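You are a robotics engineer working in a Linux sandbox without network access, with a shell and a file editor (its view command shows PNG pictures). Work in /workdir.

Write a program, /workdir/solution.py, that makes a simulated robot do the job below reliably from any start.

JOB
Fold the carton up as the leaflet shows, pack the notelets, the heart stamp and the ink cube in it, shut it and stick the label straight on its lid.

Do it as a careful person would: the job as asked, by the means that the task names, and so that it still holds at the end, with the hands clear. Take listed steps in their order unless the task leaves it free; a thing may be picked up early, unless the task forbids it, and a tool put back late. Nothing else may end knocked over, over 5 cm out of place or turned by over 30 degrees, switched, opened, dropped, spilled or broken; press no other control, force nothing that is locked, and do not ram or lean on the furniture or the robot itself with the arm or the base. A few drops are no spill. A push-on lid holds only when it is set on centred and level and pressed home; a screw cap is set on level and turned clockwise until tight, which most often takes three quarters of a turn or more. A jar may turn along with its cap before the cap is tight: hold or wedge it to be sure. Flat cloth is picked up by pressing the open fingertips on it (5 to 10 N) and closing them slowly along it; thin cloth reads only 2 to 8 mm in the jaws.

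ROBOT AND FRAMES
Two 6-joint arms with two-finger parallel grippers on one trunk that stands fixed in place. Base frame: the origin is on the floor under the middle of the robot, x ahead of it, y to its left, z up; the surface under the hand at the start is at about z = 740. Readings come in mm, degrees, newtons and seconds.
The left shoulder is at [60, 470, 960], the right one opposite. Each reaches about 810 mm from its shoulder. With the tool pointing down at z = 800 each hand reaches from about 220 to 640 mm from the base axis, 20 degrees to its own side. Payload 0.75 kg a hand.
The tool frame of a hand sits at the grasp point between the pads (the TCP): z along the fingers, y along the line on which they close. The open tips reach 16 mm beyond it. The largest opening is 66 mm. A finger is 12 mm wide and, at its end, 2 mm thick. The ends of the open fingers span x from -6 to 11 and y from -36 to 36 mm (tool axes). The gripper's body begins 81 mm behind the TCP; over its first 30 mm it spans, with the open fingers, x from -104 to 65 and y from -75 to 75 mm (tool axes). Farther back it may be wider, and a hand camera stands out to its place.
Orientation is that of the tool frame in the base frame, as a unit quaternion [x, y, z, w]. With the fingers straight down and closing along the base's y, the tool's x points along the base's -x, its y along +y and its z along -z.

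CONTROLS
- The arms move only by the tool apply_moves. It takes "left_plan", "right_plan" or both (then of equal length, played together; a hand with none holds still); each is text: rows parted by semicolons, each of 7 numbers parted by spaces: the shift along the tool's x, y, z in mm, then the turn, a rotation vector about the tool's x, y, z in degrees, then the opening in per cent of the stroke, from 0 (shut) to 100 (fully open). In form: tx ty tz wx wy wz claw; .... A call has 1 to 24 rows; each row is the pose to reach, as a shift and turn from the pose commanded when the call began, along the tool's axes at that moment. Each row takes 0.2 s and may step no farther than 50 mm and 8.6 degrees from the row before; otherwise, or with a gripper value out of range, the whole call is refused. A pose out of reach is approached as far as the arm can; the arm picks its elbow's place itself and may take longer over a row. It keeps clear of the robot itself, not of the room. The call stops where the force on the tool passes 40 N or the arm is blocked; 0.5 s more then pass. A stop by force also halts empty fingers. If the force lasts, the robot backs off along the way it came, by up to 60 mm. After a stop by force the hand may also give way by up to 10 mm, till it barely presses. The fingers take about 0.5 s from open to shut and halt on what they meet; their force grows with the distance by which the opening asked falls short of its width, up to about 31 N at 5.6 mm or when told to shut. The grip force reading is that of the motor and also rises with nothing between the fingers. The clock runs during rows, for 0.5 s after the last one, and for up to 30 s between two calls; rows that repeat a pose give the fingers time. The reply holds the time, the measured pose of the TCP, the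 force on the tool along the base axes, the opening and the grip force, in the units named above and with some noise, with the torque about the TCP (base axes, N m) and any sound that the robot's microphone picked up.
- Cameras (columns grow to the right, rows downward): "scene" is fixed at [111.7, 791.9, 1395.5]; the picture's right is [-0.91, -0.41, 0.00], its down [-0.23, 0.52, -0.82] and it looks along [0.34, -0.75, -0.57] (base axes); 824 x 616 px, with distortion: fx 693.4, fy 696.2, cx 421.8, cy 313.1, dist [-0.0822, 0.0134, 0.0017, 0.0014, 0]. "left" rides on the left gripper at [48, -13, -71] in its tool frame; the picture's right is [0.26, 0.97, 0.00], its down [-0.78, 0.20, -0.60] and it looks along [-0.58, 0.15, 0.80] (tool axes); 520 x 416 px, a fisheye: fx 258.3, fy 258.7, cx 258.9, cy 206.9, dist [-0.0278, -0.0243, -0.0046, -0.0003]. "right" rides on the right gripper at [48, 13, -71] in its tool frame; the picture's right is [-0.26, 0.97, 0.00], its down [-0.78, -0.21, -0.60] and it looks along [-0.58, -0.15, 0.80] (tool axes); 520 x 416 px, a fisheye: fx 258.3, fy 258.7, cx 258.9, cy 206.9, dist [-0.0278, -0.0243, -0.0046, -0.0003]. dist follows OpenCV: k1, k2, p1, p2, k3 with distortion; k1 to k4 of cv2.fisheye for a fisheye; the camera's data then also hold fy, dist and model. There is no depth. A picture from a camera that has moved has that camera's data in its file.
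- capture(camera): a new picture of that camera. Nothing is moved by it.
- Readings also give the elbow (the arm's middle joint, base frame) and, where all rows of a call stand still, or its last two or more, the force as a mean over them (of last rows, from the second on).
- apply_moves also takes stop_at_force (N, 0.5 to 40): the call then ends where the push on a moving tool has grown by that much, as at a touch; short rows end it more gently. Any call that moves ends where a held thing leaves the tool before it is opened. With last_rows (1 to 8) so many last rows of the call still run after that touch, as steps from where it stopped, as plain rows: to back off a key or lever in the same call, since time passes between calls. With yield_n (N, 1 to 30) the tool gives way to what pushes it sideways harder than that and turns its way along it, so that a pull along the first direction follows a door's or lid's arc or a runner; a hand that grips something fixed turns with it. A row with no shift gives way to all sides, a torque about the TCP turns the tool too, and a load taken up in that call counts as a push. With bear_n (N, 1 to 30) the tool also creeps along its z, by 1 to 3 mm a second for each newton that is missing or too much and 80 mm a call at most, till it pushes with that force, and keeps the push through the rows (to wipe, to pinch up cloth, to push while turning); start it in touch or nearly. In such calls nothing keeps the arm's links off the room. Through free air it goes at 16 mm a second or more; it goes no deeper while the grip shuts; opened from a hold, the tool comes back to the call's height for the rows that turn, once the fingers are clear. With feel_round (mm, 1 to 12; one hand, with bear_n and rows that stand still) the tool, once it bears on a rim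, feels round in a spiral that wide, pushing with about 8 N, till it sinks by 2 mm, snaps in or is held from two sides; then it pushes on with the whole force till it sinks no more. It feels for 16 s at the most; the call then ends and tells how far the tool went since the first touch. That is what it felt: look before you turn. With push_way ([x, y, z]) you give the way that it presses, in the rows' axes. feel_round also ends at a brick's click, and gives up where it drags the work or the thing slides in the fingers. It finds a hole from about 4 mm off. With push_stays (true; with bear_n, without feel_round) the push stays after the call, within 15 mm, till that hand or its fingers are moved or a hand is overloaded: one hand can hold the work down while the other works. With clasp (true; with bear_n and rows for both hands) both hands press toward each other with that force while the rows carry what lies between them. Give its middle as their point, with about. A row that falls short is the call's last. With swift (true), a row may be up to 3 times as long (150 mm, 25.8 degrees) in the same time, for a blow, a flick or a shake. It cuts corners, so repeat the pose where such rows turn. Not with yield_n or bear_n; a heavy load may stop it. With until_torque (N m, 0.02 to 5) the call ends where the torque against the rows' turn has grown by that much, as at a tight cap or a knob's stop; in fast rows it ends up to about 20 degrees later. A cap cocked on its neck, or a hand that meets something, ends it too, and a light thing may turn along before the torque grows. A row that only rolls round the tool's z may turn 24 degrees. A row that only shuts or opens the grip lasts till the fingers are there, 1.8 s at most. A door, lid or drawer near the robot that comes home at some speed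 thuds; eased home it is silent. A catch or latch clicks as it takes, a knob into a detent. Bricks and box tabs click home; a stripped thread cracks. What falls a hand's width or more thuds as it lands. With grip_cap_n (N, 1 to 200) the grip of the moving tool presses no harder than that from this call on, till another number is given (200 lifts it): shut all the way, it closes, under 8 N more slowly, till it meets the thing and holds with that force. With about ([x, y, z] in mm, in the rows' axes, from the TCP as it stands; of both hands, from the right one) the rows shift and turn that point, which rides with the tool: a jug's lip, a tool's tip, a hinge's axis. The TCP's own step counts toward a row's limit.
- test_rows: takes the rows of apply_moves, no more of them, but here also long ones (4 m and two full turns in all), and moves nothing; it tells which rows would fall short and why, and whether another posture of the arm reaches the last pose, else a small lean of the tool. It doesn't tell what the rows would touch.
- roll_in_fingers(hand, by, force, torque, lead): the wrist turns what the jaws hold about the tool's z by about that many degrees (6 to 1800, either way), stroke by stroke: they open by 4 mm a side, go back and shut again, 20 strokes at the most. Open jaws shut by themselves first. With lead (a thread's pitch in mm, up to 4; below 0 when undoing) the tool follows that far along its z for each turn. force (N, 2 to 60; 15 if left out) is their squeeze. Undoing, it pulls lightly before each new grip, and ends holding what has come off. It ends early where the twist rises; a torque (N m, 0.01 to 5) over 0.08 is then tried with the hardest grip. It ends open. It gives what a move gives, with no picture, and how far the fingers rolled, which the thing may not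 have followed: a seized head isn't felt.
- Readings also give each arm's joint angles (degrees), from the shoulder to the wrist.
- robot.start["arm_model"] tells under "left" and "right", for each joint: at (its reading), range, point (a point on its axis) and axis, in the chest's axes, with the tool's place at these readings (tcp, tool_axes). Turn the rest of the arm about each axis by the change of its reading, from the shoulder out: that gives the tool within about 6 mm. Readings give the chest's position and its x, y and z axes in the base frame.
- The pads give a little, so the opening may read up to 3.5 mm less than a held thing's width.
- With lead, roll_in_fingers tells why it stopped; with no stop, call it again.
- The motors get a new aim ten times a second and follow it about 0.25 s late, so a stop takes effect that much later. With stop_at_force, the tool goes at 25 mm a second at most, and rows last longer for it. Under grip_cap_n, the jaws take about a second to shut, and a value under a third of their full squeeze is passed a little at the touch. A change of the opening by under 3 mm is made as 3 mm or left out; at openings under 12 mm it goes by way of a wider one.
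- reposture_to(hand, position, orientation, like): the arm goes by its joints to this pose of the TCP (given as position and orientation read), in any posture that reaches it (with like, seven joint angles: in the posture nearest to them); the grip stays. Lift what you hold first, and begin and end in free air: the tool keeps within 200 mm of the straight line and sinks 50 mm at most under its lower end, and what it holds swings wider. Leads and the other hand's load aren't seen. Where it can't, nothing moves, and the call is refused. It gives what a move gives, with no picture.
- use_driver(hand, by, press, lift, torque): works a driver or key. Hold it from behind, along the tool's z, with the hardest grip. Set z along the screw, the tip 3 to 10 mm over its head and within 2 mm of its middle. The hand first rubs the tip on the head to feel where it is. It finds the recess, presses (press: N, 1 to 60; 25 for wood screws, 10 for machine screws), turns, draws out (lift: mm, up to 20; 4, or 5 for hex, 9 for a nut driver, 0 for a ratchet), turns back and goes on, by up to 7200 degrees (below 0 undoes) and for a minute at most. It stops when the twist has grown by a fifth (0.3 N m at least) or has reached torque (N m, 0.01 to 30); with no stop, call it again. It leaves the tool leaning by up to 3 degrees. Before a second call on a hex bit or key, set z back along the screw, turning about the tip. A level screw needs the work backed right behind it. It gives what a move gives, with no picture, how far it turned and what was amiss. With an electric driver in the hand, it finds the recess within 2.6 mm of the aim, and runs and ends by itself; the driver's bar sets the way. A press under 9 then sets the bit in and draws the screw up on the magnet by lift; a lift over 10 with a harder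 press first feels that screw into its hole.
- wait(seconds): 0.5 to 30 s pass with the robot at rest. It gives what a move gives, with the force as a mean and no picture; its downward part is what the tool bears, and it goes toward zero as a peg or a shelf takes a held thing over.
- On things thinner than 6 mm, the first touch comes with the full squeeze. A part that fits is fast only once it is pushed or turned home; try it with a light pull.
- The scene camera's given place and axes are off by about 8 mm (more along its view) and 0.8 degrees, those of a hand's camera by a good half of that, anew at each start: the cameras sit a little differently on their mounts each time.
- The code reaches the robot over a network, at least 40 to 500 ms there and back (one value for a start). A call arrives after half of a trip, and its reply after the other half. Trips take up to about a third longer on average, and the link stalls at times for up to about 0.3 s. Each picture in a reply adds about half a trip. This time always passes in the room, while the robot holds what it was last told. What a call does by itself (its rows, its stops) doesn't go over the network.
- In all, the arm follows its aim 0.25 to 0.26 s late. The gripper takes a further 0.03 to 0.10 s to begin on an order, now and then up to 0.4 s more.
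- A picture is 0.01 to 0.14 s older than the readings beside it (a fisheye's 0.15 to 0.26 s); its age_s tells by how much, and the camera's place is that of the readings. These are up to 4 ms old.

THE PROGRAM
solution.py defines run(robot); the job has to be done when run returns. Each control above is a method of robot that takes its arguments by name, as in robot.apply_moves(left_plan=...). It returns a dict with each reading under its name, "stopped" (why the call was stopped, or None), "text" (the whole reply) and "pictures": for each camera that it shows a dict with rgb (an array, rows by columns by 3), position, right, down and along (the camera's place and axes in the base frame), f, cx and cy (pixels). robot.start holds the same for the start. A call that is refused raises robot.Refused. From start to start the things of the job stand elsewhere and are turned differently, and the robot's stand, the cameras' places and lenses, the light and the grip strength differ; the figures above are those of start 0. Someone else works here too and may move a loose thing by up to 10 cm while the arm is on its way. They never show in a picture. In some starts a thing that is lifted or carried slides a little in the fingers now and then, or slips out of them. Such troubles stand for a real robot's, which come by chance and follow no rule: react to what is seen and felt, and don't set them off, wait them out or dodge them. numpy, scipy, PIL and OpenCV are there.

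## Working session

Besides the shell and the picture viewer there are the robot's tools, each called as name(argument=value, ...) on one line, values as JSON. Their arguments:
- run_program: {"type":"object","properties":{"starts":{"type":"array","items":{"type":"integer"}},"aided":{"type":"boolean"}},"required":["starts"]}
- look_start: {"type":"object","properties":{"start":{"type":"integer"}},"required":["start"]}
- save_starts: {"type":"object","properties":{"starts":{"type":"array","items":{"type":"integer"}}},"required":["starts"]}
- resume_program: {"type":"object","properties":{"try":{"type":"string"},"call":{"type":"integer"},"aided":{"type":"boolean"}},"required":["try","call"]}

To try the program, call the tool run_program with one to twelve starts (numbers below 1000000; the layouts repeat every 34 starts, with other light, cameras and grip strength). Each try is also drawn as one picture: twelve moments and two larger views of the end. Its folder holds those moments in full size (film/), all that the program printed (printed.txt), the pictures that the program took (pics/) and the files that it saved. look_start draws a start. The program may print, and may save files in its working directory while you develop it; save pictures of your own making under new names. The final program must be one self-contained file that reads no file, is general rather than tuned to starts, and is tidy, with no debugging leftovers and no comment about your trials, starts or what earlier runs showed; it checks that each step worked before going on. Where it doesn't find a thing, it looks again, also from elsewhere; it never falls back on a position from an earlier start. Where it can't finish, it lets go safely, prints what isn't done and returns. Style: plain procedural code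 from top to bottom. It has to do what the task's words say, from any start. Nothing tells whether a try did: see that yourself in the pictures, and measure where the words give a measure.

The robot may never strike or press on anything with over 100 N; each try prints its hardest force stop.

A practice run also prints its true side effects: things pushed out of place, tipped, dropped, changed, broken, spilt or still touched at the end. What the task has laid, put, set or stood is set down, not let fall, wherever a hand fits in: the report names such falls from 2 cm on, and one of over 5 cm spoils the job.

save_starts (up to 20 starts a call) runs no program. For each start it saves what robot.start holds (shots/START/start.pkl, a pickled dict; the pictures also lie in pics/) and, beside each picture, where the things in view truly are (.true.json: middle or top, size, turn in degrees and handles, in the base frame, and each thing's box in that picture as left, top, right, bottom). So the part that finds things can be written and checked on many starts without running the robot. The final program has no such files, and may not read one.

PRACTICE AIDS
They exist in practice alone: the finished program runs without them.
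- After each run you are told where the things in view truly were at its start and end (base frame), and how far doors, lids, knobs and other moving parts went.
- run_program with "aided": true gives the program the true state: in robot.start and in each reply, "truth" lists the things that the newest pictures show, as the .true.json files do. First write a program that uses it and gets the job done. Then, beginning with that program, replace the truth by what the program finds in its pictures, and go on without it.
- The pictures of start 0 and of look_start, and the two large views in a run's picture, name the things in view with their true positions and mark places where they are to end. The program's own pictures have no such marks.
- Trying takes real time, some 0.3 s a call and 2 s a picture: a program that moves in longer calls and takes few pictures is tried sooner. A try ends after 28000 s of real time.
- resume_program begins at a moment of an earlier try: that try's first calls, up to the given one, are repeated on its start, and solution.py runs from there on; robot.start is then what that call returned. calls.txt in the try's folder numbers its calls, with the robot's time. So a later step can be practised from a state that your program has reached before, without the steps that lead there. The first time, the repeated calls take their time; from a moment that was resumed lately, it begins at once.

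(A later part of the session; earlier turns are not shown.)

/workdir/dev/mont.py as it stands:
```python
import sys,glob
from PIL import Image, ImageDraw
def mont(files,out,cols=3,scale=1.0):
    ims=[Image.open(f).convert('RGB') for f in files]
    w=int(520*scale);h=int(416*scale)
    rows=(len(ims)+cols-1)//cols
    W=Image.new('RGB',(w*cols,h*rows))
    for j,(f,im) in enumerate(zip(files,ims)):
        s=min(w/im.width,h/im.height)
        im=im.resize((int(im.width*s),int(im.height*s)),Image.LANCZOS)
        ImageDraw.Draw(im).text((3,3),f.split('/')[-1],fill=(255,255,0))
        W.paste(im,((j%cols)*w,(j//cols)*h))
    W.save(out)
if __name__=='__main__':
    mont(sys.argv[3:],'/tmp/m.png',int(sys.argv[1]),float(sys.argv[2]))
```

```bash
cd /workdir/f; cat e.py; cat d.py
```

```text
# ---------------------------------------------------------------- the first look round

# Views as (mm ahead, mm to the hand's own side, height, lean to that side, lean ahead, the camera's side)
HIGH_VIEWS = [(-20, 110, 280, 0, 0, -90), (0, 130, 170, 15, 0, 0), (-20, 70, 160, 22, -12, -50)]
LOW_VIEWS = [(0, 40, 60, 22, 12, -55), (0, 30, 60, 28, -10, 50), (-10, 20, 60, 18, 30, 0)]
ASIDE = (-10, 310, 290, 0, 0, -90)


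def view_pose(h, view, x=350, y=0):
    s, (ahead, aside, z, du, dv, az) = SIDE[h], view
    return over(x + ahead, y - s * aside, z, tilt(s * du, dv, 90 - s * (90 - az)))


def stand_aside(h):
    travel(h, view_pose(h, ASIDE))


def take_views(views, x=350, y=0):
    """Pictures from both hands in turn, while the other stands aside."""
    pics = []
    for h in HANDS:
        for pose in [view_pose(h, view, x, y) for view in views]:
            if is_free(h, pose):
                travel(h, pose)
                pics.append(look(h))
        stand_aside(h)
    return pics


def map_things(pics):
    for pic in pics:
        pic['pose'] = camera_pose(pic['hand'], pic['q'])
    map_table(pics)
    for name in SIZE:
        search(name, pics)


def survey():
    """Find everything on the table, and measure the arms and the cameras on the flat blank."""
    pics, fitted, places = [], [], []
    for h in sorted(HANDS, key=lambda h: -abs(now(h)[0][1])):
        stand_aside(h)
        pics.append(look(h))
    pics += take_views(HIGH_VIEWS)
    for pic in pics:
        place = search_place(pic, {})[0]
        if place is not None and fit_rim(pic, place):
            fitted.append(pic)
            places.append(place)
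    if min(sum(pic['hand'] == h for pic in fitted) for h in HANDS) < 2:
        raise Failed('the flat carton is not seen well')
    groups = [(np.median(places, 0), fitted)]
    place, misfit = calibrate(groups)
    if misfit > 2.5:
        raise Failed('the pictures of the flat carton do not agree')
    S['place'] = place
    map_things(pics)
    for pic in take_views(LOW_VIEWS, np.clip(place[0], 320, 400), np.clip(place[1], -80, 80)):
        found = search_place(pic, {}, place)[0]
        if found is not None and fit_rim(pic, found):
            if np.linalg.norm(found - place) > 14:
                place = found
                groups.append((place, []))
            groups[-1][1].append(pic)
    S['place'], misfit = calibrate(groups)
    if misfit > 2.5:
        raise Failed('the pictures of the flat carton do not agree')
    map_things(pics)


# ---------------------------------------------------------------- watching the carton

def parked(h):
    return at(SIDE[h] * 190, 0, 150, tilt(SIDE[h] * 10, 0, own(h)), 100)


def front_view(h):
    return at(SIDE[h] * 150, -30, 130, tilt(SIDE[h] * 8, 0, -90), 100)


def along_wing(h):
    return at(SIDE[h] * 80, -40, 130, tilt(SIDE[h] * 8, 0, -90), 100)


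def visit(h, pose):
    """Travel to a view, unless the hand is about there or cannot be; True if it is there."""
    p, R = aim(h)
    if np.linalg.norm(p - pose[0]) < 25 and np.linalg.norm(to_vec(R.T @ pose[1])) < 8:
        return True
    for view in (pose, back(pose, 0, 50), (pose[0] + [50, 0, 20],) + pose[1:], (pose[0] + [-50, -SIDE[h] * 50, 20],) + pose[1:]):
        if is_free(h, view, 10):
            travel(h, view)
            return True
    return False


def observe(h, view=parked, also=None):
    """Look at the carton with one hand, from one view or two, and update its place and angles; returns how far it has moved."""
    before, more = S['place'], [look(h)] if also and visit(h, also(h)) else []
    for pose in (view and view(h), front_view(h) if view is parked else parked(h), view_pose(h, HIGH_VIEWS[0])):
        if pose and not visit(h, pose):
            continue
        pic = look(h)
        fit = track([pic] + more, before, S['angles'], S['unsure'])
        if fit[2] < 0.75 or np.linalg.norm(fit[0] - before) > 12:
            found = search_place(pic, S['angles'], before)[0]
            if found is not None:
                fit = max(fit, track([pic] + more, found, S['angles'], S['unsure']), key=lambda fit: fit[2])
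        if fit[2] > 0.55:
            S['place'], S['angles'] = fit[:2]
            return np.linalg.norm((S['place'] - before) * [1, 1, 1.5])
        more = []
    raise Failed('the carton does not look as it should')


# ---------------------------------------------------------------- holding the carton down and dragging it

def on_flap(h):
    return at(SIDE[h] * 143, 0, 4, tilt(SIDE[h] * 20, 0, own(h)), 100)


def on_base(h):
    return at(SIDE[h] * 17, -8, 4, tilt(SIDE[h] * 17, 0, 90 + SIDE[h] * 68), 0)


def on_side(h):
    """The fingers astride a side wall; once the carton is packed they lean away from where the tuck flap will swing."""
    v, z, lean = (-12, 35, -33) if len(S['packed']) == 3 else (-10, 32, -25)
    return at(SIDE[h] * 73, v, z, tilt(0, lean, -90), 60)


def on_wall(h):
    return at(SIDE[h] * 32, -46, 32, tilt(SIDE[h] * 15, 0, own(h)), 50)


def on_outer(h):
    """The shut fingertips on a flat outer wall, with the hand turned to suit the arm and not the carton."""
    origin, M = frame(S['place'])
    x, y, _ = origin + SIDE[h] * 112 * M[:, 0]
    return opened(over(x, y, 2.5, tilt(SIDE[h] * 15, np.clip((340 - x) / 8, -20, 15), own(h))), 0)


def on_floor(h):
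    return at(SIDE[h] * 15, 0, 2.5, tilt(SIDE[h] * 12, 0, own(h)), 100 if max(S['angles']['front'], S['angles']['back']) < 20 else 66)


def on_floor_across(h):
    return at(0, 0, 2.5, tilt(0, 12 if S['place'][0] < 330 else -8, -90), 100)


def on_lid(h):
    return at(0, 0, 51, tilt(SIDE[h] * 5, 0, own(h)), 100)


def on_board(h):
    """The shut fingertips on a free part of the parts board, well away from the carton."""
    (centre, R, half), carton = S['things']['board'], cKDTree(carton_points())
    spots = sorted(product((-52, 52), (-115, -45, 45, 115)), key=lambda spot: 2 * abs(spot[1]) - carton.query(centre + R @ [*spot, half[2]])[0])
    for x, y, _ in (centre + R @ [*spot, 0] for spot in spots):
        for lean in (0, 20):
            pose = opened(over(x, y, BOARD[2] + 2, tilt(0, -lean, -90)), 0)
            if is_free(h, back(pose, 0, 8), 7) and is_free(h, back(pose, 25, 50), 7):
                return pose
    raise Failed('there is no room for a finger on the parts board')


CLAMPS = (on_side, on_wall)


def touch(h, spot, force):
    """Bring a hand to a spot, watched by the other if that is free, and push down or clamp there."""
    if not S['holds']:
        visit(OTHER[h], parked(OTHER[h]))
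    travel(h, back(spot(h), 25, 50))
    if not S['holds'] and observe(OTHER[h]) > 15:
        raise Failed('the carton has been moved')
    S['holds'][h], pose = spot, spot(h)
    go(h, back(pose, 0, 8), step=25, rest=0)
    go(h, pose, step=4, rest=0)
    if spot in CLAMPS:
        go(h, opened(pose, 0), rest=3, grip_cap_n=20)
        if spot is on_side and not 2 < opening(h) < 10:
            raise Failed('the side wall is not between the fingers')
    press(h, [0, 0, -force], shares=(0.25, 0.5, 0.75, 1))


def release():
    """Take the hands that hold the carton off it."""
    holds, S['holds'] = S['holds'], {}
    for h, spot in holds.items():
        press(h, [0, 0, 2])
        pose = now(h) + (55 if spot in CLAMPS else S['grip'][h],)
        if spot in CLAMPS:
            path = [back(pose, distance) for distance in (0, 0, 0, 8, 18, 32, 45)]
            path += [(path[-1][0] + SIDE[h] * aside * frame(S['place'])[1][:, 0],) + pose[1:] for aside in (15, 35)]
        else:
            path = [back(pose, 0, z) for z in (5, 12, 30, 60)]
        follow({h: path}, rest=0, grip_cap_n=200)
    for h in holds:
        visit(h, parked(h))


def pinned():
    """Whether the parts board lies on a flap of the flat blank."""
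    return S['angles']['front'] < 80 and box_gap(carton_points(), *S['things']['board']).min() < 4


def drag_ways():
    """The ways {hand: spot} to take hold of the carton for dragging it, and whether each can also turn it."""
    angles = S['angles']
    floors = [on_floor, on_floor_across] if angles['back'] < 20 else [on_floor]
    if angles['lid'] > 75:
        return [({h: on_lid}, False) for h in HANDS]
    if min(angles['left top'], angles['right top']) > 80:
        return [({h: spot}, True) for spot in CLAMPS for h in HANDS]
    if angles['front'] > 80:
        return [({h: on_wall}, True) for h in HANDS] + [({h: on_floor}, False) for h in HANDS]
    if pinned():
        return [({'left': spot, 'right': on_board}, False) for spot in floors + [on_outer]]
    return [(dict.fromkeys(HANDS, on_outer), True)] + [({h: spot}, False) for spot in floors for h in HANDS]


def drag(goal, way):
    """Slide the carton to a place."""
    release()
    forces = {h: {on_side: 1, on_wall: 1, on_lid: 8, on_board: 10}.get(spot, 20 if pinned() else 12) for h, spot in way.items()}
    for h, spot in way.items():
        touch(h, spot, forces[h])
    for h in set(HANDS) - set(way):
        stand_aside(h)
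    move, paths, push = goal - S['place'], {}, {}
    n = int(max(np.linalg.norm(move[:2]) / 12, abs(move[2]) / 3)) + 2
    turns, shifts = carried(S['place'] + np.outer(np.arange(1, n + 1) / n, move))
    for h in (h for h in way if way[h] is not on_board):
        p, R = now(h)
        paths[h] = [(M @ p + t, M @ R, S['grip'][h]) for M, t in zip(turns, shifts)]
        taut = SIDE[h] * 0.2 * frame(goal)[1][:, 0] * (way[h] is on_outer)
        push[h] = forces[h] * (0.3 * unit(paths[h][-1][0] - p + 1e-6) + taut - [0, 0, 1]), TIP
    follow(paths, push=push)
    S['place'] = goal
    release()
    observe(next(iter(way)))


# ---------------------------------------------------------------- choosing where the carton lies for a step

def carried(places):
    """The turns and shifts that take the carton from where it is to each of these places."""
    origin, M = frame(S['place'])
    turns = Rot.from_rotvec(places[:, 2:] * [0, 0, 1], degrees=True).as_matrix() @ M.T
    return turns, np.c_[places[:, :2], np.full(len(places), TABLE)] - turns @ origin


def joint_ease(needs, places):
    """For each place of the carton, the degrees that the joints have to spare on these paths [(hand, poses)]."""
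    turns, shifts = carried(places)
    ease = []
    for h, path in needs:
        p, R = [np.array([pose[k] for pose in path]) for k in (0, 1)]
        q, spare = postures(h, p @ turns.transpose(0, 2, 1) + shifts[:, None], turns[:, None] @ R)
        jump = abs(np.diff(q, axis=1)).max((1, 2), initial=0)
        ease.append(np.minimum(np.minimum(spare - 1.5, q[..., 4] / 2 - 4).min(1), 100 - jump))
    return np.min(ease, 0)


def hand_ease(needs, place):
    """The millimetres that the hands have to spare to the things round the carton, with the carton at this place."""
    (turn,), (shift,) = carried(place[None])
    balls = np.vstack([hand_at(h, pose) for h, path in needs for pose in path])
    return (clearance(balls[:, :3] @ turn.T + shift) - balls[:, 3]).min() - 4


def price(ease):
    return 20 * np.exp(-np.maximum(ease, -30) / 3)


def drag_plans():
    """The places that the carton may be dragged to, its own first, and for each the effort and the way of holding it."""
    yaws = np.r_[S['place'][2], np.arange(-130, -49, 10)]
    places = np.vstack([S['place'], np.stack(np.meshgrid(np.arange(260, 481, 12.0), np.arange(-200, 201, 16.0), yaws), -1).reshape(-1, 3)])
    ways, efforts = [way for way in drag_ways() if not set(way[0]) & set(S['load'])], []
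    for way, turns in ways:
        needs = holding(way)
        ease = joint_ease(needs, places)
        ease = np.minimum(ease, min(ease[0], hand_ease(needs, places[0])))
        efforts.append(price(2 * ease) + (3 if turns else np.where(places[:, 2] == yaws[0], 4, np.inf)))
    effort = np.min(efforts, 0) + np.linalg.norm((places - places[0]) * [1, 1, 2], axis=1) / 120
    effort[0] = 0
    for place in S['shunned']:
        effort += 8 * (np.linalg.norm((places - place) * [1, 1, 2], axis=1) < 35)
    return places, effort, [ways[k][0] for k in np.argmin(efforts, 0)]


def holding(way):
    return [(h, [spot(h), back(spot(h), 25, 50)]) for h, spot in way.items() if spot is not on_board]


def best_place(needs, places, effort, ways, gap=2):
    """The cost of doing these paths at the best of the places, with this gap round the carton, and the number of that place."""
    joints, best = joint_ease(needs, places), (np.inf, None)
    turns, shifts = placed(S['place'], S['angles'])
    points = (np.einsum('nij,nj->ni', turns[EDGE_PANEL], EDGE_POINT) + shifts[EDGE_PANEL])[::2]
    touching = (clearance(points) < 3).sum()
    for i in np.argsort(price(joints) + effort):
        if price(joints[i]) + effort[i] >= min(best[0], 200):
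            break
        turns, shifts = carried(S['place'] + np.outer(np.arange(1, 11) / 10, places[i] - S['place']))
        moved = points @ turns.transpose(0, 2, 1) + shifts[:, None]
        ease = min(joints[i], clearance(moved[-1]).min() - gap, moved[-1][moved[-1][:, 2] < TABLE + 5, 0].min() - S['table edge'] + 12)
        if price(ease) + effort[i] < best[0]:
            total = price(min(ease, hand_ease(needs + holding(ways[i] if i else {}), places[i]))) + effort[i]
            if total < best[0] and (clearance(moved) < 3).sum(1).max() <= 1.2 * touching:
                best = total, i
    return best


def arrange(options, needs, extra=lambda option: 0):
    """Of several ways to do a step, pick the easiest and drag the carton to where it can be done; needs(option) gives its paths."""
    for attempt in range(5):
        (places, effort, ways), best = drag_plans(), (200, None, None)
        effort[1:] += 2 * attempt
        for option in sorted(options, key=extra):
            if extra(option) < best[0]:
                cost, i = best_place(needs(option), places, effort, ways)
                best = min(best, (cost + extra(option), i, option), key=lambda plan: plan[0])
        cost, i, option = best
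        if cost > 14 and (attempt == 0 or pinned()):
            # First bring the carton to where it has room and can be turned.
            turning = dict.fromkeys(HANDS, on_outer) if S['angles']['front'] < 80 else drag_ways()[0][0]
            i = best_place(holding(turning), places, effort / 4, ways, 14)[1] or i
        if i is None:
            break
        if i == 0:
            return option
        drag(places[i], ways[i])
    raise Failed('the carton cannot be brought to a place with room for this')


def carry(h, path):
    """Take a loaded hand to the start of path() over the carton, with the other hand watching whether that has moved."""
    for _ in range(3):
        if joint_ease([(h, path())], S['place'][None])[0] < 0 or hand_ease([(h, path())], S['place']) < -2:
            arrange([h], lambda h: [(h, path())])
        visit(OTHER[h], parked(OTHER[h]))
        travel(h, path()[0])
        if observe(OTHER[h]) < 8:
            return
    raise Failed('the carton does not lie still')


def prepare(hands, paths, spot):
    """Arrange the carton for one of these hands to follow its paths while the other holds it at a spot; returns the working hand."""
    holds = {h: {OTHER[h]: spot} for h in hands}
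    h = arrange(hands, lambda h: [(h, path) for path in paths(h)] + holding(holds[h]), lambda h: 2 * (S['holds'] != holds[h]))
    if S['holds'] != holds[h]:
        release()
        touch(OTHER[h], spot, 5 if spot is on_side else 21)
    return h


# ---------------------------------------------------------------- finding the other things

def rectangle(u, v, width, depth):
    return np.array([(-1, -1), (1, -1), (1, 1), (-1, 1)]) * [width / 2, depth / 2] + [u, v]


def heart(v, width):
    t = np.linspace(0, 2 * np.pi, 40)
    return np.c_[16 * np.sin(t) ** 3, 13 * np.cos(t) - 5 * np.cos(2 * t) - 2 * np.cos(3 * t) - np.cos(4 * t) + 2.5] * width / 32 + [0, v]


WHITE, MAT, PINK = (235, 235, 232), (100, 118, 120), (175, 105, 125)
SIZE = {'notelets': (36, 56, 18), 'heart stamp': (30, 30, 22), 'ink cube': (34, 34, 19), 'label': (48, 70, 0.5)}
ALIKE = {'notelets': 0.75, 'heart stamp': 0.8, 'ink cube': 0.64, 'label': 0.72}   # the likeness that tells a thing from others
BOARD, FEEDER = (140, 300, 6), (120, 118, 75)
# How each thing looks from above, with a little of what lies round it: colours and outlines, painted in order.
TOPS = {
    'notelets': [(MAT, rectangle(0, 0, 41, 61)), (WHITE, rectangle(0, 0, 36, 56)), ((55, 130, 70), rectangle(0, 0, 36, 22)),
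                 ((120, 170, 130), rectangle(0, 0, 29, 4))],
    'heart stamp': [((130, 120, 100), rectangle(0, 0, 34, 34)), ((235, 200, 145), rectangle(0, 0, 30, 30)), ((35, 32, 30), heart(0, 19))],
    'ink cube': [((80, 85, 100), rectangle(0, 0, 38, 38)), ((100, 60, 145), rectangle(0, 0, 34, 34)), (WHITE, rectangle(0, 0, 29, 29)),
                 ((200, 190, 215), rectangle(0, 5.5, 18, 7)), ((195, 180, 210), rectangle(0, -5, 16, 5))],
    'label': [((70, 75, 88), rectangle(0, 18, 54, 40)), (WHITE, rectangle(0, 0, 48, 70)), ((200, 130, 145), rectangle(0, 0, 42.5, 64.5)),
              (WHITE, rectangle(0, 0, 39.5, 61.5)), ((185, 55, 75), heart(-14.5, 17)), ((205, 150, 160), rectangle(0, 19, 21, 6)),
              ((205, 145, 155), rectangle(0, 6.5, 31, 5))],
}
TOPS['peeled label'] = TOPS['label'][1:]
TOPS.update({'packed ' + name: [(PINK, TOPS[name][0][1])] + TOPS[name][1:] for name in SIZE if name != 'label'})


def paint(shapes, scale, yaw=0):
    """An image (rows along y, columns along x) of turned shapes round its middle, and how much of each pixel they cover."""
    half = int(max(np.linalg.norm(corners, axis=1).max() for _, corners in shapes) / scale) + 1
    image = np.zeros((8 * half + 4, 8 * half + 4, 4), 'float32')
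    for colour, corners in shapes:
        turned = corners @ rot('z', yaw)[:2, :2].T * 4 / scale + 4 * half + 1.5
        cv2.fillPoly(image, [np.round(8 * turned).astype('int32')], (*np.resize(colour, 3).tolist(), 1), shift=3)
    image = cv2.resize(image, None, fx=0.25, fy=0.25, interpolation=cv2.INTER_AREA)
    return image[..., :3] / np.maximum(image[..., 3:], 1e-6), image[..., 3]


def level_grid(low, high, scale, z):
    x, y = np.meshgrid(np.arange(low[0], high[0], scale), np.arange(low[1], high[1], scale))
    return np.dstack([x, y, 0 * x + z])


def vivid(rgb):
    """Colours with their hue made stronger."""
    rgb = np.float32(rgb)
    return 2.5 * rgb - 1.5 * rgb.mean(-1, keepdims=True)


def fit_top(pic, name, guess):
    """Refine the middle of a thing's top and its yaw (x, y, z, yaw) at the height z; returns them and the likeness, up to 1."""
    colours, cover = paint(TOPS[name], 1)
    flat = np.argwhere(cover > 0.9)[:, ::-1] - len(cover) // 2
    wanted = vivid(colours[cover > 0.9])
    image, eye = vivid(cv2.GaussianBlur(pic['rgb'], (0, 0), 0.6)), pic['pose'][0]

    def middle(x):
        return eye + (np.r_[x[:2], guess[2]] - eye) * (1 - x[2] / (eye[2] - guess[2]))

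    def unlike(x):
        pixels = project(pic, np.c_[flat, 0 * flat[:, 0]] @ rot('z', x[3]).T + middle(x))[None]
        clear = 1.001 - sample(pic['fingers'], pixels).T * ('label' in name)
        a, b = [unit((clear * (v - (clear * v).mean() / clear.mean())).ravel() + 1e-6) for v in (wanted, sample(image, pixels)[0])]
        return -a @ b * min(1, 0.3 + clear.mean()) + 0.01 * (x[2] / 6) ** 2
    start = np.r_[guess[:2], 0, guess[3]]
    fit = minimize(unlike, start, method='Nelder-Mead',
                   options=dict(initial_simplex=start + np.vstack([np.zeros(4), np.diag([2, 2, 3, 6])]), xatol=0.1, fatol=1, maxfev=160))
    return np.r_[fit.x[:2], guess[2], fit.x[3]], -fit.fun


def find_top(pic, name, z, low, high):
    """Look for a thing with its top near height z between two corners; returns (x, y, z, yaw) and the likeness."""
    grid = level_grid(low, high, 2.5, z)
    view = vivid(sample(cv2.GaussianBlur(pic['rgb'], (0, 0), 0.8), project(pic, grid)))
    scores, yaws = [], np.arange(0, 360, 15)
    for yaw in yaws:
        colours, cover = paint(TOPS[name], 2.5, yaw)
        pattern = (vivid(colours) - vivid(colours)[cover > 0.5].mean()) * cover[..., None]
        total, square = [cv2.filter2D(view_power.mean(2), -1, cover) for view_power in (view, view ** 2)]
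        match = sum(cv2.filter2D(view[..., k], -1, pattern[..., k]) for k in range(3)) - pattern.sum() * total / cover.sum()
        scores.append(match / np.sqrt(np.maximum(square - total ** 2 / cover.sum(), 0) + 400 * cover.sum()))
    best, turn, fits = np.max(scores, 0), np.argmax(scores, 0), []
    for _ in range(3):
        spot = np.unravel_index(best.argmax(), best.shape)
        fits.append(fit_top(pic, name, np.r_[grid[spot], yaws[turn[spot]]]))
        best[np.linalg.norm(grid - grid[spot], axis=2) < 20] = -np.inf
    return max(fits, key=lambda fit: fit[1])


def find_shape(grid, evidence, shapes, yaws):
    """The x, y and yaw at which weighted shapes gather the most evidence from a map of the table."""
    best = (-np.inf, None)
    for yaw in yaws:
        weights, cover = paint(shapes, 5, yaw)
        pattern = weights[..., 0] * cover
        score = cv2.filter2D(np.float32(evidence), -1, pattern, borderType=cv2.BORDER_CONSTANT)
        if score.max() > best[0]:
            best = score.max(), np.r_[grid[np.unravel_index(score.argmax(), score.shape)][:2], yaw]
    return best[1]


def map_table(pics):
    """Note where the parts board, the leaflet and the table's front edge are."""
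    grid = level_grid((100, -750), (950, 700), 5, TABLE + 3)
    sums, weights = np.zeros((3,) + grid.shape[:2]), 0.02
    for pic in pics:
        pixels = project(pic, grid)
        r, g, b = np.moveaxis(np.float32(sample(pic['rgb'], pixels)), 2, 0)
        total, eye = r + g + b + 30, pic['pose'][0]
        weight = (sample(pic['hidden'], pixels, 1) < 0.1) * ((eye[2] - TABLE) / np.linalg.norm(grid - eye, axis=2)) ** 2
        wood = (r - b > 0.07 * total) & (g - b > 0.03 * total) & (weight > 0.3)
        warm = (r - b) / total
        bright, usual = (np.median(total[wood]), np.median(warm[wood])) if wood.any() else (450, 0.13)
        board = (warm < usual - 0.08) & (g + b - 2 * r > -0.04 * total) & (total < bright) & (total > 0.55 * bright)
        white = (abs(warm) < 0.06) & (abs(r - g) < 0.035 * total) & (total > 0.95 * bright)
        sums += weight * np.array([2 * board - 1, 2 * white - 1, np.clip(np.log(total / bright), -0.6, 0)])
        weights = weights + weight
    board, white, light = sums / weights
    board = find_shape(grid, board, [(-1, rectangle(0, 0, BOARD[0] + 50, BOARD[1] + 50)), (1, rectangle(0, 0, *BOARD[:2]))], np.arange(0, 180, 3))
    foot = find_shape(grid, white, [(-1, rectangle(0, -7, 500, 66)), (1, rectangle(0, 13, 420, 26))], np.arange(-130, -49, 2))
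    edge = find_shape(grid, light * (grid[..., 0] < 450), [(-1, rectangle(0, -8, 700, 16)), (1, rectangle(0, 8, 700, 16))], [-90])
    S['things']['board'] = box((*board[:2], TABLE - 20), board[2], np.add(BOARD, (0, 0, 46)))
    S['things']['leaflet'] = box(np.r_[foot[:2], TABLE] + rot('z', foot[2]) @ rot('x', 54) @ [0, 150, -27], foot[2], (430, 360, 60), 54)
    S['table edge'] = edge[0]


def spot_thing(pic, name, low=(150, -750), high=(850, 700)):
    """Look in a picture for the label or a thing to pack, between two corners, and note where it is; False if it is not there."""
    size = SIZE[name]
    spot, likeness = find_top(pic, name, TABLE + (FEEDER if name == 'label' else BOARD)[2] + size[2], low, high)
    if likeness < ALIKE[name]:
        return False
    if name == 'label':
        S['things']['feeder'] = box(np.r_[spot[:2], TABLE + FEEDER[2] / 2] + rot('z', spot[3]) @ [0, 48, 0], spot[3], FEEDER)
    elif box_gap(np.r_[spot[:2], TABLE], *S['things']['board']) > 0:
        spot[:3] = on_level(pic, project(pic, spot[:3]), TABLE + size[2])
    S['things'][name] = box(spot[:3] - [0, 0, size[2] / 2], spot[3], size)
    return True


def spot_again(h, name):
    """Look for a thing round where it was; returns how far it has moved."""
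    before = S['things'][name][0]
    if not spot_thing(look(h), name, before[:2] - 140, before[:2] + 140):
        del S['things'][name]
        raise Failed('the %s is not where it was' % name)
    return np.linalg.norm(S['things'][name][0] - before)


def search(name, pics=()):
    """Find a thing in these pictures, or else from one new view after another."""
    h = 'left' if name == 'label' else 'right'
    if any(spot_thing(pic, name) for pic in pics if pic['hand'] == h):
        return
    for x, y in [(380, 330), (380, 160), (520, 260), (520, 440), (320, 480), (400, 0)]:
        pose = over(x, -SIDE[h] * y, 200, tilt(0, -10, -90))
        if is_free(h, pose):
            travel(h, pose)
            if spot_thing(look(h), name):
                return
    raise Failed('the %s is nowhere to be seen' % name)
```

```bash
cd /workdir/f; cat b.py; cat ./b; cat allmock; ls
```

```text
# ---------------------------------------------------------------- the carton's panels

def mirrored(half):
    return half + [(-u, v) for u, v in half[::-1] if u]


# name: (parent, a point of its crease, the way from the crease to its free end, outline), all on the flat blank
PANELS = {
    'base': (None, (0, 0), (1, 0), mirrored([(75.7, -46), (75.7, 46)])),
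    'front': ('base', (0, -46), (0, -1), mirrored([(0, -86), (6, -88), (10.5, -92), (12, -95.5), (73.4, -95.5), (73.4, -46)])),
    'back': ('base', (0, 46), (0, 1), mirrored([(73.4, 46), (73.4, 96)])),
    'lid': ('back', (0, 96), (0, 1), mirrored([(67.5, 96), (67.5, 185.5)])),
    'tuck': ('lid', (0, 185.5), (0, 1), mirrored([(63, 185.5), (63, 208), (60, 219), (53, 226), (43, 229)])),
}
for hand, s in SIDE.items():
    for part, parent, u, corners in [
            ('front ear', 'front', 73.4, [(73.4, -93.5), (92, -93.5), (114.5, -79), (114.5, -53), (111, -49), (73.4, -49)]),
            ('back ear', 'back', 73.4, [(73.4, 49), (111, 49), (114.5, 53), (114.5, 79), (92, 93.5), (73.4, 93.5)]),
            ('outer', 'base', 75.7, [(75.7, -46.5), (125.7, -46.5), (125.7, 46.5), (75.7, 46.5)]),
            ('top', hand + ' outer', 125.7, [(125.7, -44), (130.6, -43.3), (130.6, 43.3), (125.7, 44)]),
            ('inner', hand + ' top', 130.6, [(130.6, -43.3), (179, -41), (179, 41), (130.6, 43.3)]),
            ('wing', 'lid', 67.5, [(67.5, 98), (76, 99), (90, 107), (100, 118), (107, 130), (109.5, 140), (109.5, 164), (67.5, 180)])]:
        PANELS[hand + ' ' + part] = (parent, (s * u, 0), (s, 0), [(s * a, b) for a, b in corners[::s]])


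def fold(angles):
    """For each panel, the turn and shift that take it from the flat blank to its place in the carton's frame."""
    poses = {None: (np.eye(3), np.zeros(3))}
    for name, (parent, point, way, _) in PANELS.items():
        R, t = poses[parent]
        r = rot([way[1], -way[0], 0], angles.get(name, 0.0))
        c = np.array([point[0], point[1], CARD / 2])
        poses[name] = (R @ r, t + R @ (c - r @ c))
    return poses


def spread(corners, step=5.0):
    corners = np.array(corners, 'float32')
    low, high = corners.min(0), corners.max(0)
    grid = np.stack(np.meshgrid(*[np.linspace(a, b, int((b - a) / step) + 2) for a, b in zip(low, high)]), -1).reshape(-1, 2)
    inside = [cv2.pointPolygonTest(corners, tuple(p), True) > -0.3 for p in grid.tolist()]
    return np.c_[grid[inside], np.full(sum(inside), CARD / 2)]


SKIN = {name: spread(panel[3]) for name, panel in PANELS.items()}


@lru_cache(None)
def hand_balls(h, width):
    """Balls (x, y, z, radius) in the tool's axes that fill the hand."""
    balls = []
    for side in (-1, 1):
        for s in (2, 7, 13, 20, 28, 37, 47, 58, 70, 84):
            r, wide = 1.2 + 0.15 * s, s if s < 80 else 45
            for x in np.linspace(-2.5 - 0.22 * wide + r, 8 + 0.3 * wide - r, 3):
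                balls.append((x, side * (width / 2 + r), 16.5 - s, r))
        balls += [(x, side * y, -97, 16) for x in (-14, 14) for y in (12, 36, 60)]
    balls += [(0, 0, z, 32) for z in (-112, -140, -170, -200)]
    balls += [(54, 14 * SIDE[h], -78, 11), (-50, 0, -127, 18), (-82, 0, -122, 28)]
    return np.array(balls)


# ---------------------------------------------------------------- moving through free air

def box(centre, yaw, size, slope=0):
    return np.array(centre, float), rot('z', yaw) @ rot('x', slope), np.array(size) / 2


def box_gap(points, centre, R, half):
    beyond = abs((points - centre) @ R) - half
    return np.linalg.norm(np.maximum(beyond, 0), axis=-1) + np.minimum(beyond.max(-1), 0)


def clearance(points):
    """How far points are from the nearest of the things round the carton; below zero inside one."""
    return np.min([box_gap(points, *thing) for thing in S['things'].values()], 0)


def hand_at(h, pose):
    balls = hand_balls(h, round(pose[2] * 0.66))
    return np.c_[balls[:, :3] @ pose[1].T + pose[0], balls[:, 3]]


def body(h, q, grip):
    """Balls that fill the hand, what it carries and the forearm, in the base frame."""
    p, R, _, joints = forward(h, q + S['offset'][h], True)
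    arm = [np.r_[joints[4] + (joints[2] - joints[4]) * k, 36] for k in np.linspace(0, 1, 8)]
    load = [np.r_[p + R @ [0, 0, 30 if S['load'][h][0] == 'label' else 6], 34]] if h in S['load'] else []
    return np.vstack([hand_at(h, (p, R, grip))] + arm + load)


def carton_points():
    origin, M = frame(S['place'])
    return np.vstack([SKIN[name] @ R.T + t for name, (R, t) in fold(S['angles']).items() if name]) @ M.T + origin


def apart(h, balls):
    """How far a hand's balls are from the other arm."""
    others = body(OTHER[h], S['joints'][OTHER[h]], S['grip'][OTHER[h]])
    return (cdist(balls[:, :3], others[:, :3]) - balls[:, 3:] - others[:, 3]).min()


def room(h, q, grip, tree):
    """How far the hand in this posture is from the nearest thing; the tree holds the carton's points."""
    balls = body(h, q, grip)
    gaps = [tree.query(balls[:, :3])[0], clearance(balls[:, :3]), balls[:, 2] - TABLE]
    return min((np.min(gaps, 0) - balls[:, 3]).min(), apart(h, balls))


def posture(h, p, R):
    q, spare = postures(h, p, R)
    return q if spare > 1.5 else None


def is_free(h, pose, least=15):
    q = posture(h, *pose[:2])
    return q is not None and room(h, q, pose[2], cKDTree(carton_points())) > least


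def swing(h, stops):
    """Joint angles, one set to a row, through the given ones."""
    rows = []
    for a, b in zip(stops, stops[1:]):
        (p0, R0), (p1, R1) = forward(h, a), forward(h, b)
        n = int(max(abs(b - a).max() / 7.5, np.linalg.norm(p1 - p0) / 42, np.linalg.norm(to_vec(R0.T @ R1)) / 7.5)) + 1
        rows += [a + (b - a) * t for t in np.arange(1, n + 1) / n]
    return rows


def travel(h, pose):
    """Take a hand to a pose by the shortest of several ways that keeps clear of things."""
    start, goal = S['joints'][h], posture(h, *pose[:2])
    if goal is None:
        raise Failed('the %s hand does not reach %s' % (h, np.round(pose[0])))
    grip = S['grip'][h] if h in S['load'] else pose[2]
    if OTHER[h] not in S['holds'] and apart(h, body(h, goal, grip)) < 10:
        stand_aside(OTHER[h])
    tree = cKDTree(carton_points())
    vias = []
    for q in (start, goal):
        p, R = forward(h, q + S['offset'][h])
        shifts = [[0, 0, 45], [0, 0, 100], [0, 0, 160], -50 * R[:, 2], [-25, -SIDE[h] * 70, 60], [-50, -SIDE[h] * 110, 130]]
        vias.append([[]] + [[v] for v in (posture(h, p + shift, R) for shift in shifts) if v is not None and v[4] > min(25, q[4] - 3)])
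    ways = sorted((swing(h, [start] + a + b + [goal]) for a in vias[0] for b in vias[1]), key=len)
    first, last = room(h, start, S['grip'][h], tree), room(h, goal, grip, tree)
    best = (-np.inf, None)
    for way in ways:
        spare = np.inf
        for i, q in enumerate(way):
            wanted = min(18, first + 3 * i, last + 3 * (len(way) - 1 - i))
            spare = min(spare, room(h, q, grip if i > 1 else S['grip'][h], tree) - wanted)
            if spare <= best[0]:
                break
        else:
            best = (spare, way)
        if best[0] > -2:
            break
    follow({h: [forward(h, q + S['offset'][h]) + (grip if i else S['grip'][h],) for i, q in enumerate(best[1] + [goal])]}, rest=0)
    (p, R), (p0, R0) = aim(h), now(h)
    if h in S['adrift'] or np.linalg.norm(p + R @ TIP - p0 - R0 @ TIP) > 25:
        restate(h)


# ---------------------------------------------------------------- poses at the carton

def frame(place):
    """Origin and axes of the carton (u to the right, v to the lid, z up) from x, y and yaw."""
    return np.array([place[0], place[1], TABLE]), rot('z', place[2])


def tilt(du, dv, az):
    """Tool axes in the carton's frame: the hand leans du degrees toward +u and dv toward +v; its camera is on the side az."""
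    z = unit([-np.tan(np.radians(du)), -np.tan(np.radians(dv)), -1])
    return axes(z, np.cross(z, [np.cos(np.radians(az)), np.sin(np.radians(az)), 0]))


def own(h):
    """The direction of a hand's own side in the carton's frame, in degrees."""
    return 90 - 90 * SIDE[h]


def at(u, v, z, R, grip=None, point=TIP):
    """The pose that puts a point of the tool at (u, v, z) of the carton's frame, with the axes R of that frame."""
    origin, M = frame(S['place'])
    return (origin + M @ [u, v, z] - M @ R @ point, M @ R) + (() if grip is None else (grip,))


def over(x, y, z, R):
    """The pose with the open fingertips z above a spot of the table, with axes R as for a carton that lies straight."""
    R = rot('z', -90) @ R
    return np.array([x, y, TABLE + z]) - R @ TIP, R, 100


def pad(R, way, width):
    """The tip of the finger that lies toward this way, in the tool's axes."""
    return TIP + [0, np.sign(R[:, 1] @ way) * width / 2, 0]


def finger_at(u, v, z, R, way, width):
    return at(u, v, z, R, width / 0.66, pad(R, way, width))


def back(pose, distance, up=0):
    """A pose drawn back along its fingers, and raised."""
    return (pose[0] - distance * pose[1][:, 2] + [0, 0, up],) + pose[1:]


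def opened(pose, width):
    return pose[:2] + (width / 0.66,)


def local(h, point=TIP):
    """Where a point of the tool is in the carton's frame."""
    (origin, M), (p, R) = frame(S['place']), now(h)
    return M.T @ (p + R @ point - origin)


def sweep(pose, who, marks, step):
    """The poses pose(who, mark) for marks in small steps on from the first of the given ones."""
    marks, path = np.array(marks, float), []
    for a, b in zip(marks, marks[1:]):
        n = int(np.linalg.norm(b - a) / step) + 1
        path += [pose(who, a + (b - a) * t) for t in np.arange(1, n + 1) / n]
    return path
cd /workdir/f; cat a.py b.py c.py d.py e.py g.py dbg.py > ../solution.py; echo "$1" >> ../solution.py; python3 -m pyflakes ../solution.py 2>/dev/null | head; python3 -c "exec(open('/workdir/solution.py').read())"
cd /workdir/f; for n in ${@:-$(seq 0 33)}; do echo $n; done | xargs -P2 -I{} sh -c 'OMP_NUM_THREADS=1 OPENBLAS_NUM_THREADS=1 python3 ../dev/mock.py {} > /tmp/mock_{}.txt 2>&1'
python3 - ${@:-$(seq 0 33)} <<'P'
import sys,re
for n in sys.argv[1:]:
    L=open(f'/tmp/mock_{n}.txt').read().splitlines();out=[];k=0
    for l in L:
        if l.startswith('#'):
            k=int(l.split()[0][1:])+1;c=int(re.search(r'cost (\S+)',l)[1].replace('inf','999'))
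            if c>5 and k<16 or c>5 and k==20: out.append('#%d:%d'%(k-1,c))
        elif 'TRAVEL' in l: out.append('#%d T%s'%(k,re.sub('[a-z]{4,} ?','',l[10:]).replace(' ','/')))
        elif 'Trouble' in l and (not out or l[9:40] not in out[-1]): out.append('#%d %s'%(k,l[9:90]))
        elif 'Error' in l or 'could not' in l: out.append(l)
    print(n,'drags',sum('drag ' in l for l in L),L[-1].split('time')[-1],' '.join(out)[:400])
P
a.py
allmock
b
b.py
c.py
d.py
dbg.py
e.py
fake.py
g.py
lg
off.py
old
sub.py
t1.py
t10.py
t11.py
t12.py
t13.py
t14.py
t15.py
t16.py
t17.py
t18.py
t19.py
t2.py
t20.py
t21.py
t22.py
t23.py
t3.py
t4.py
t5.py
t6.py
t7.py
t8.py
t9.py
x1.py
x2.py
x3.py
x4.py
```

```bash
cd /workdir/f; cat dbg.py; cat lg; ls /workdir; ls /workdir/runs 2>/dev/null | tail -15
```

```text
# ---------------------------------------------------------------- development aids
import pickle, os, sys, time
np.set_printoptions(precision=1, suppress=True, linewidth=220)
HIGH = 100; MOCK = False; RESUME = None; STOP = 99; TRUE = {}; LOG = []; QUIET = False
def short(n): return ''.join(w[0] for w in n.split()) if ' ' in n else n[:2]
def long_name(n): return n[7:].replace(' wall top',' top').replace(' lid wing',' wing').replace(' wall','').replace(' flap','')
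def true_place(truth):
    T={t['name']:t for t in truth or []}
    K={'carton':(0,0),'carton front wall':(0,-46),'carton back wall':(0,46),'carton left outer wall':(-75.7,0),'carton right outer wall':(75.7,0)}
    N=[n for n in T if n in K]
    if 'carton' not in T and len(N)<2: return None
    if 'carton' in T and len(N)<3: return np.r_[T['carton']['centre'][:2],T['carton']['yaw']]
    A=np.array([K[n] for n in N],float);B=np.array([T[n].get('pivot',T[n]['centre'])[:2] for n in N])
    a=(A-A.mean(0))@[1,1j];b=(B-B.mean(0))@[1,1j];yaw=np.angle((b*a.conj()).sum())
    if 'carton' in T: yaw=np.radians(T['carton']['yaw']+np.clip((np.degrees(yaw)-T['carton']['yaw']+180)%360-180,-.5,.5))
    c=B.mean(0)@[1,1j]-np.exp(1j*yaw)*(A.mean(0)@[1,1j])
    return np.array([c.real,c.imag,np.degrees(yaw)])
class Spy:
    def __init__(s,robot): s.r=robot;s.start=robot.start;s.Refused=robot.Refused;s.n=0;s.truth=robot.start.get('truth');s.t=0
    def __getattr__(s,name):
        f=getattr(s.r,name)
        def g(**kw):
            r=f(**kw);s.n+=1;s.truth=r.get('truth');s.t=r.get('time',s.t)
            TRUE.update({t['name']:t for t in s.truth or []})
            if not MOCK and 'left_position' in r and S.get('offset'):
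                old=S['reply'];S['reply']=r;o,M=frame(S['place'])
                say('   %d %s %s'%(s.n,[fr.f_code.co_name for fr in frames()][::-1][-3:],' '.join('%s%s e%s w%.1f g%.0f f%s'%(h[0],local(h),M.T@(now(h)[0]+now(h)[1]@TIP-aim(h)[0]-aim(h)[1]@TIP),opening(h),r[h+'_grip_force'],np.array(r[h+'_ft_force']).round()) for h in HANDS if local(h)[2]<HIGH))+' '+' '.join('%s=%.0f'%(short(long_name(t['name'])),t['now']) for t in s.truth or [] if 'now' in t and t['name'].startswith('carton') and abs(t['now'])>3),False);S['reply']=old
            for k in r:
                if not k.startswith(('left_','right_','chest','left joints','right joints')) and k not in('text','time','truth','pictures','taken','stops so far') and r[k]: say('   NOTE %d %s %s'%(s.n,k,str(r[k])[:150]),k!='heard' or r[k]!='click')
            return r
        return g
def frames():
    f=sys._getframe(2)
    while f:
        if f.f_code.co_name not in('g','send','follow','wrapped','<module>','insist','run','_run','<lambda>') and f.f_globals is globals(): yield f
        f=f.f_back
_print=print
def say(text,loud=True):
    if loud and (MOCK or text.startswith(('Trouble','end','Not done','The '))): _print(text[:110])
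    if loud and not MOCK:
        with open('loud.txt','a') as f: f.write(text+'\n')
    if not MOCK:
        with open('log.txt','a') as f: f.write(text+'\n')
TROUBLES=[0,3]
def print(*a):
    say(' '.join(map(str,a)))
    if a[0]=='Trouble:' and not MOCK:
        TROUBLES[0]+=1
        if TROUBLES[0]>=TROUBLES[1]: raise SystemExit
_track,_observe,_insist,_run,_spot_thing,_calibrate,_best_place,_drag,_look,_label_in_hand,_slid,_find_top=track,observe,insist,run,spot_thing,calibrate,best_place,drag,look,label_in_hand,slid,find_top
LAST={}
def track(pics,place,angles,unsure):
    fit=_track(pics,place,angles,unsure);LAST['q']=fit[2]
    pickle.dump(dict(pic={k:v for k,v in pics[0].items() if k not in('rgb','pink','light','card','hidden','small','fingers')},place=place,angles=angles,unsure=unsure,fit=fit,truth=S['robot'].truth),open('trk_%d.pkl'%S['robot'].n,'wb'))
    return fit
def look(h):
    pic=_look(h);pic['n']=S['robot'].n;return pic
def observe(h,*a):
    if MOCK:
        view=a[0] if a else parked
        if len(a)>1 and a[1] and not visit(h,a[1](h)): print('Trouble: no second view')
        if view: visit(h,view(h))
        look(h);return 0
    try: return _observe(h,*a)
    finally:
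        t=S['robot'].truth or [];p=true_place(t);T={long_name(x['name']):x['now'] for x in t if 'now' in x and x['name'].startswith('carton')}
        bad={k for k in T if k in S['angles'] and abs(T[k]-S['angles'][k])>7}
        e=None if p is None else S['place']-p
        say(' [%d] %s q%.2f %s e%s %s'%(S['robot'].n,h[0],LAST.get('q',0),S['place'].round().astype(int),e,' '.join('%s %.0f/%.0f'%(short(k),S['angles'][k],T.get(k,np.nan)) for k in NAMES if k in S['unsure'] or k in bad)),not QUIET or LAST.get('q',0)<.7 or bool(bad&set(S['unsure'])))
def spot_thing(pic,name,*a):
    ok=_spot_thing(pic,name,*a)
    if ok and name in TRUE: say('   spot %s %.2f e%s'%(name,LAST['like'],(S['things'][name][0]-TRUE[name]['centre'])),bool(a))
    elif not ok: say('   no %s %.2f [%d]'%(name,LAST['like'],pic['n']),bool(a))
    return ok
def find_top(pic,name,z,low,high):
    if MOCK: return np.r_[(np.array(low)+high)/2,z,S['place'][2]],.9
    r=_find_top(pic,name,z,low,high);LAST['like']=r[1];say('   top %s %s %.2f [%d] true %s'%(name,r[0],r[1],pic['n'],{k:TRUE[name].get(k) for k in('centre','yaw','tilt')} if name in TRUE else ''),False)
    pickle.dump(dict(pic={k:v for k,v in pic.items() if k not in('rgb','pink','light','card','hidden','small','fingers')},args=(name,z,low,high),r=r),open('top_%d_%s.pkl'%(pic['n'],name[:3]),'wb'));return r
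def calibrate(groups):
    r=_calibrate(groups);p=true_place(list(TRUE.values()))
    print('   cal',[len(g[1]) for g in groups],'misfit %.1f'%r[1],r[0],'e',None if p is None else r[0]-p);return r
def best_place(*a):
    r=_best_place(*a);LAST.setdefault('costs',[]).append(r[0]);return r
def drag(goal,way):
    print('   drag',S['place'].round(),'->',goal.round(),' '.join(h[0]+':'+f.__name__[3:] for h,f in way.items()),'cost %.0f'%min(LAST['costs']));LAST['costs']=[];_drag(goal,way)
def label_in_hand(h,style):
    r=_label_in_hand(h,style) if not MOCK else (style,0,57);print('   in hand',style,r,'%.2f'%LAST.get('like',0));return r
def slid(h,name,style):
    r=_slid(h,name,style);print('   slid',style,r,'%.2f'%LAST.get('like',0));return r
COUNT=[0]
def insist(step,*a):
    k=COUNT[0];COUNT[0]+=1;R=S['robot']
    if RESUME and k<RESUME[1]: return
    if k>=STOP: raise SystemExit
    if not MOCK: pickle.dump(dict({key:v for key,v in S.items() if key not in('robot','reply','holds')},n=R.n,holds={h:f.__name__ for h,f in S['holds'].items()},reply={key:v for key,v in S['reply'].items() if key!='pictures'}),open('mark_%d.pkl'%k,'wb'))
    t0=time.process_time();LAST['costs']=[];n0=R.n;TROUBLES[0]=0
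    if not MOCK: print('#%d'%k,step.__name__,*a,'call',R.n,'t %.0f'%R.t)
    _insist(step,*a)
    if MOCK: print('#%d'%k,step.__name__,*a,'t %.0f'%R.t,'cpu %.0f'%(time.process_time()-t0),'cost %.0f'%min(LAST['costs'][-2:] or [0]),list(S['holds']))
_begin=begin
def begin(robot):
    _begin(robot) if not RESUME else S.update(robot=robot)
    if RESUME:
        st=pickle.load(open('/workdir/runs/%s/mark_%d.pkl'%RESUME,'rb'));robot.n=st.pop('n');S.update(st)
        if 'hold' in st: S['holds']=dict([st['hold']] if st['hold'] else [])
        S['holds']={h:globals()[f] for h,f in S['holds'].items()}
def run(robot):
    if MOCK: exec(open('/workdir/f/fake.py').read(),globals())
    try: _run(Spy(robot))
    except SystemExit: pass
    if not MOCK: print('end call',S['robot'].n,'t %.0f'%S['robot'].t)
_width_for=width_for
def width_for(h,t):
    r=_width_for(h,t);say('   width for %d: %.1f now %.1f'%(t,r,opening(h)),False);return r
#!/bin/bash
# lg RUN FROM TO : compact log
awk -v a=$2 -v b=$3 '{n=$1; gsub(/[^0-9]/,"",n)} $1 ~ /^[0-9]+$/ {cur=$1+0} cur>=a && cur<=b' /workdir/runs/$1/log.txt | sed "s/[][']//g" | sed -E 's/ (rt|ri|ro|rfe|rbe|lfe|lbe|lt|lo|fr|ba|lw|rw)=(8[3-9]|9[0-5])//g; s/  +/ /g' | grep -v "look, look\|NOTE [0-9]* stopped in" | cut -c1-220
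dev
f
pics
runs
shots
solution.py
start0
077_start121
077_start122
077_start124
078_start136
078_start137
078_start138
078_start142
078_start146
078_start147
078_start148
078_start149
078_start152
078_start153
078_start157
078_start159
```

```bash
cd /workdir/runs/078_start159; python3 /workdir/dev/mont.py 3 1 pics/762_left.png pics/765_left.png pics/778_right.png pics/780_left.png pics/782_right.png; /workdir/f/lg 078_start159 758 784
```

```text
 758 smooth_label l19. -0.9 49.7 e-1. -0.9 0.8 w38.0 g0 f 2. -2. 10. 
 759 smooth_label, go l 19.7 -13.7 52.3 e-0.3 0.3 1.9 w38.0 g0 f-0. 1. 2. 
 760 smooth_label l 18.6 -13.7 49. e-1.4 0.3 0.6 w38.0 g0 f-5. 7. 12. 
 761 smooth_label, go l 19.7 -28.1 51.7 e-0.3 -0.1 2. w38.0 g0 f 1. -1. 3. 
 762 smooth_label l 18.8 -28.1 48.3 e-1.2 -0.1 0.6 w38.0 g0 f-0. 0. 11. 
 763 smooth_label, go l 19.8 29.1 118.4 e-0.2 1.1 -1.6 w66.1 g0 f-3. 6. -3. 
 top peeled label 371. 18. 790.5 16.8 0.46 765 true 
 766 observe, visit, travel 
 768 l q0.87 363 50 -66 eNone 
Trouble: the label is not seen on the lid
 769 back_off, press 
 770 back_off 
 771 back_off, go 
 772 back_off, press 
 773 back_off 
 774 back_off, go 
 775 observe, visit, travel 
 777 l q0.85 363 50 -66 eNone 
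 778 observe, visit, travel 
 780 r q0.84 364 50 -67 eNone 
 781 smooth_label, travel l19.6 29.5 83.5 e-0.5 1.6 3.4 w13.6 g0 f-7. 11. 0. 
 782 smooth_label, go l20.8 29.6 54.7 e0.8 1.6 2.7 w13.6 g0 f 2. -1. 2. 
 783 smooth_label l19.2 29.1 50.7 e-0.8 1.1 0.7 w13.6 g0 f 4. -5. 14. 
 784 smooth_label, go l19.4 13.1 52.4 e-0.6 -0.9 1. w13.6 g0 f 0. -2. 3. 
```

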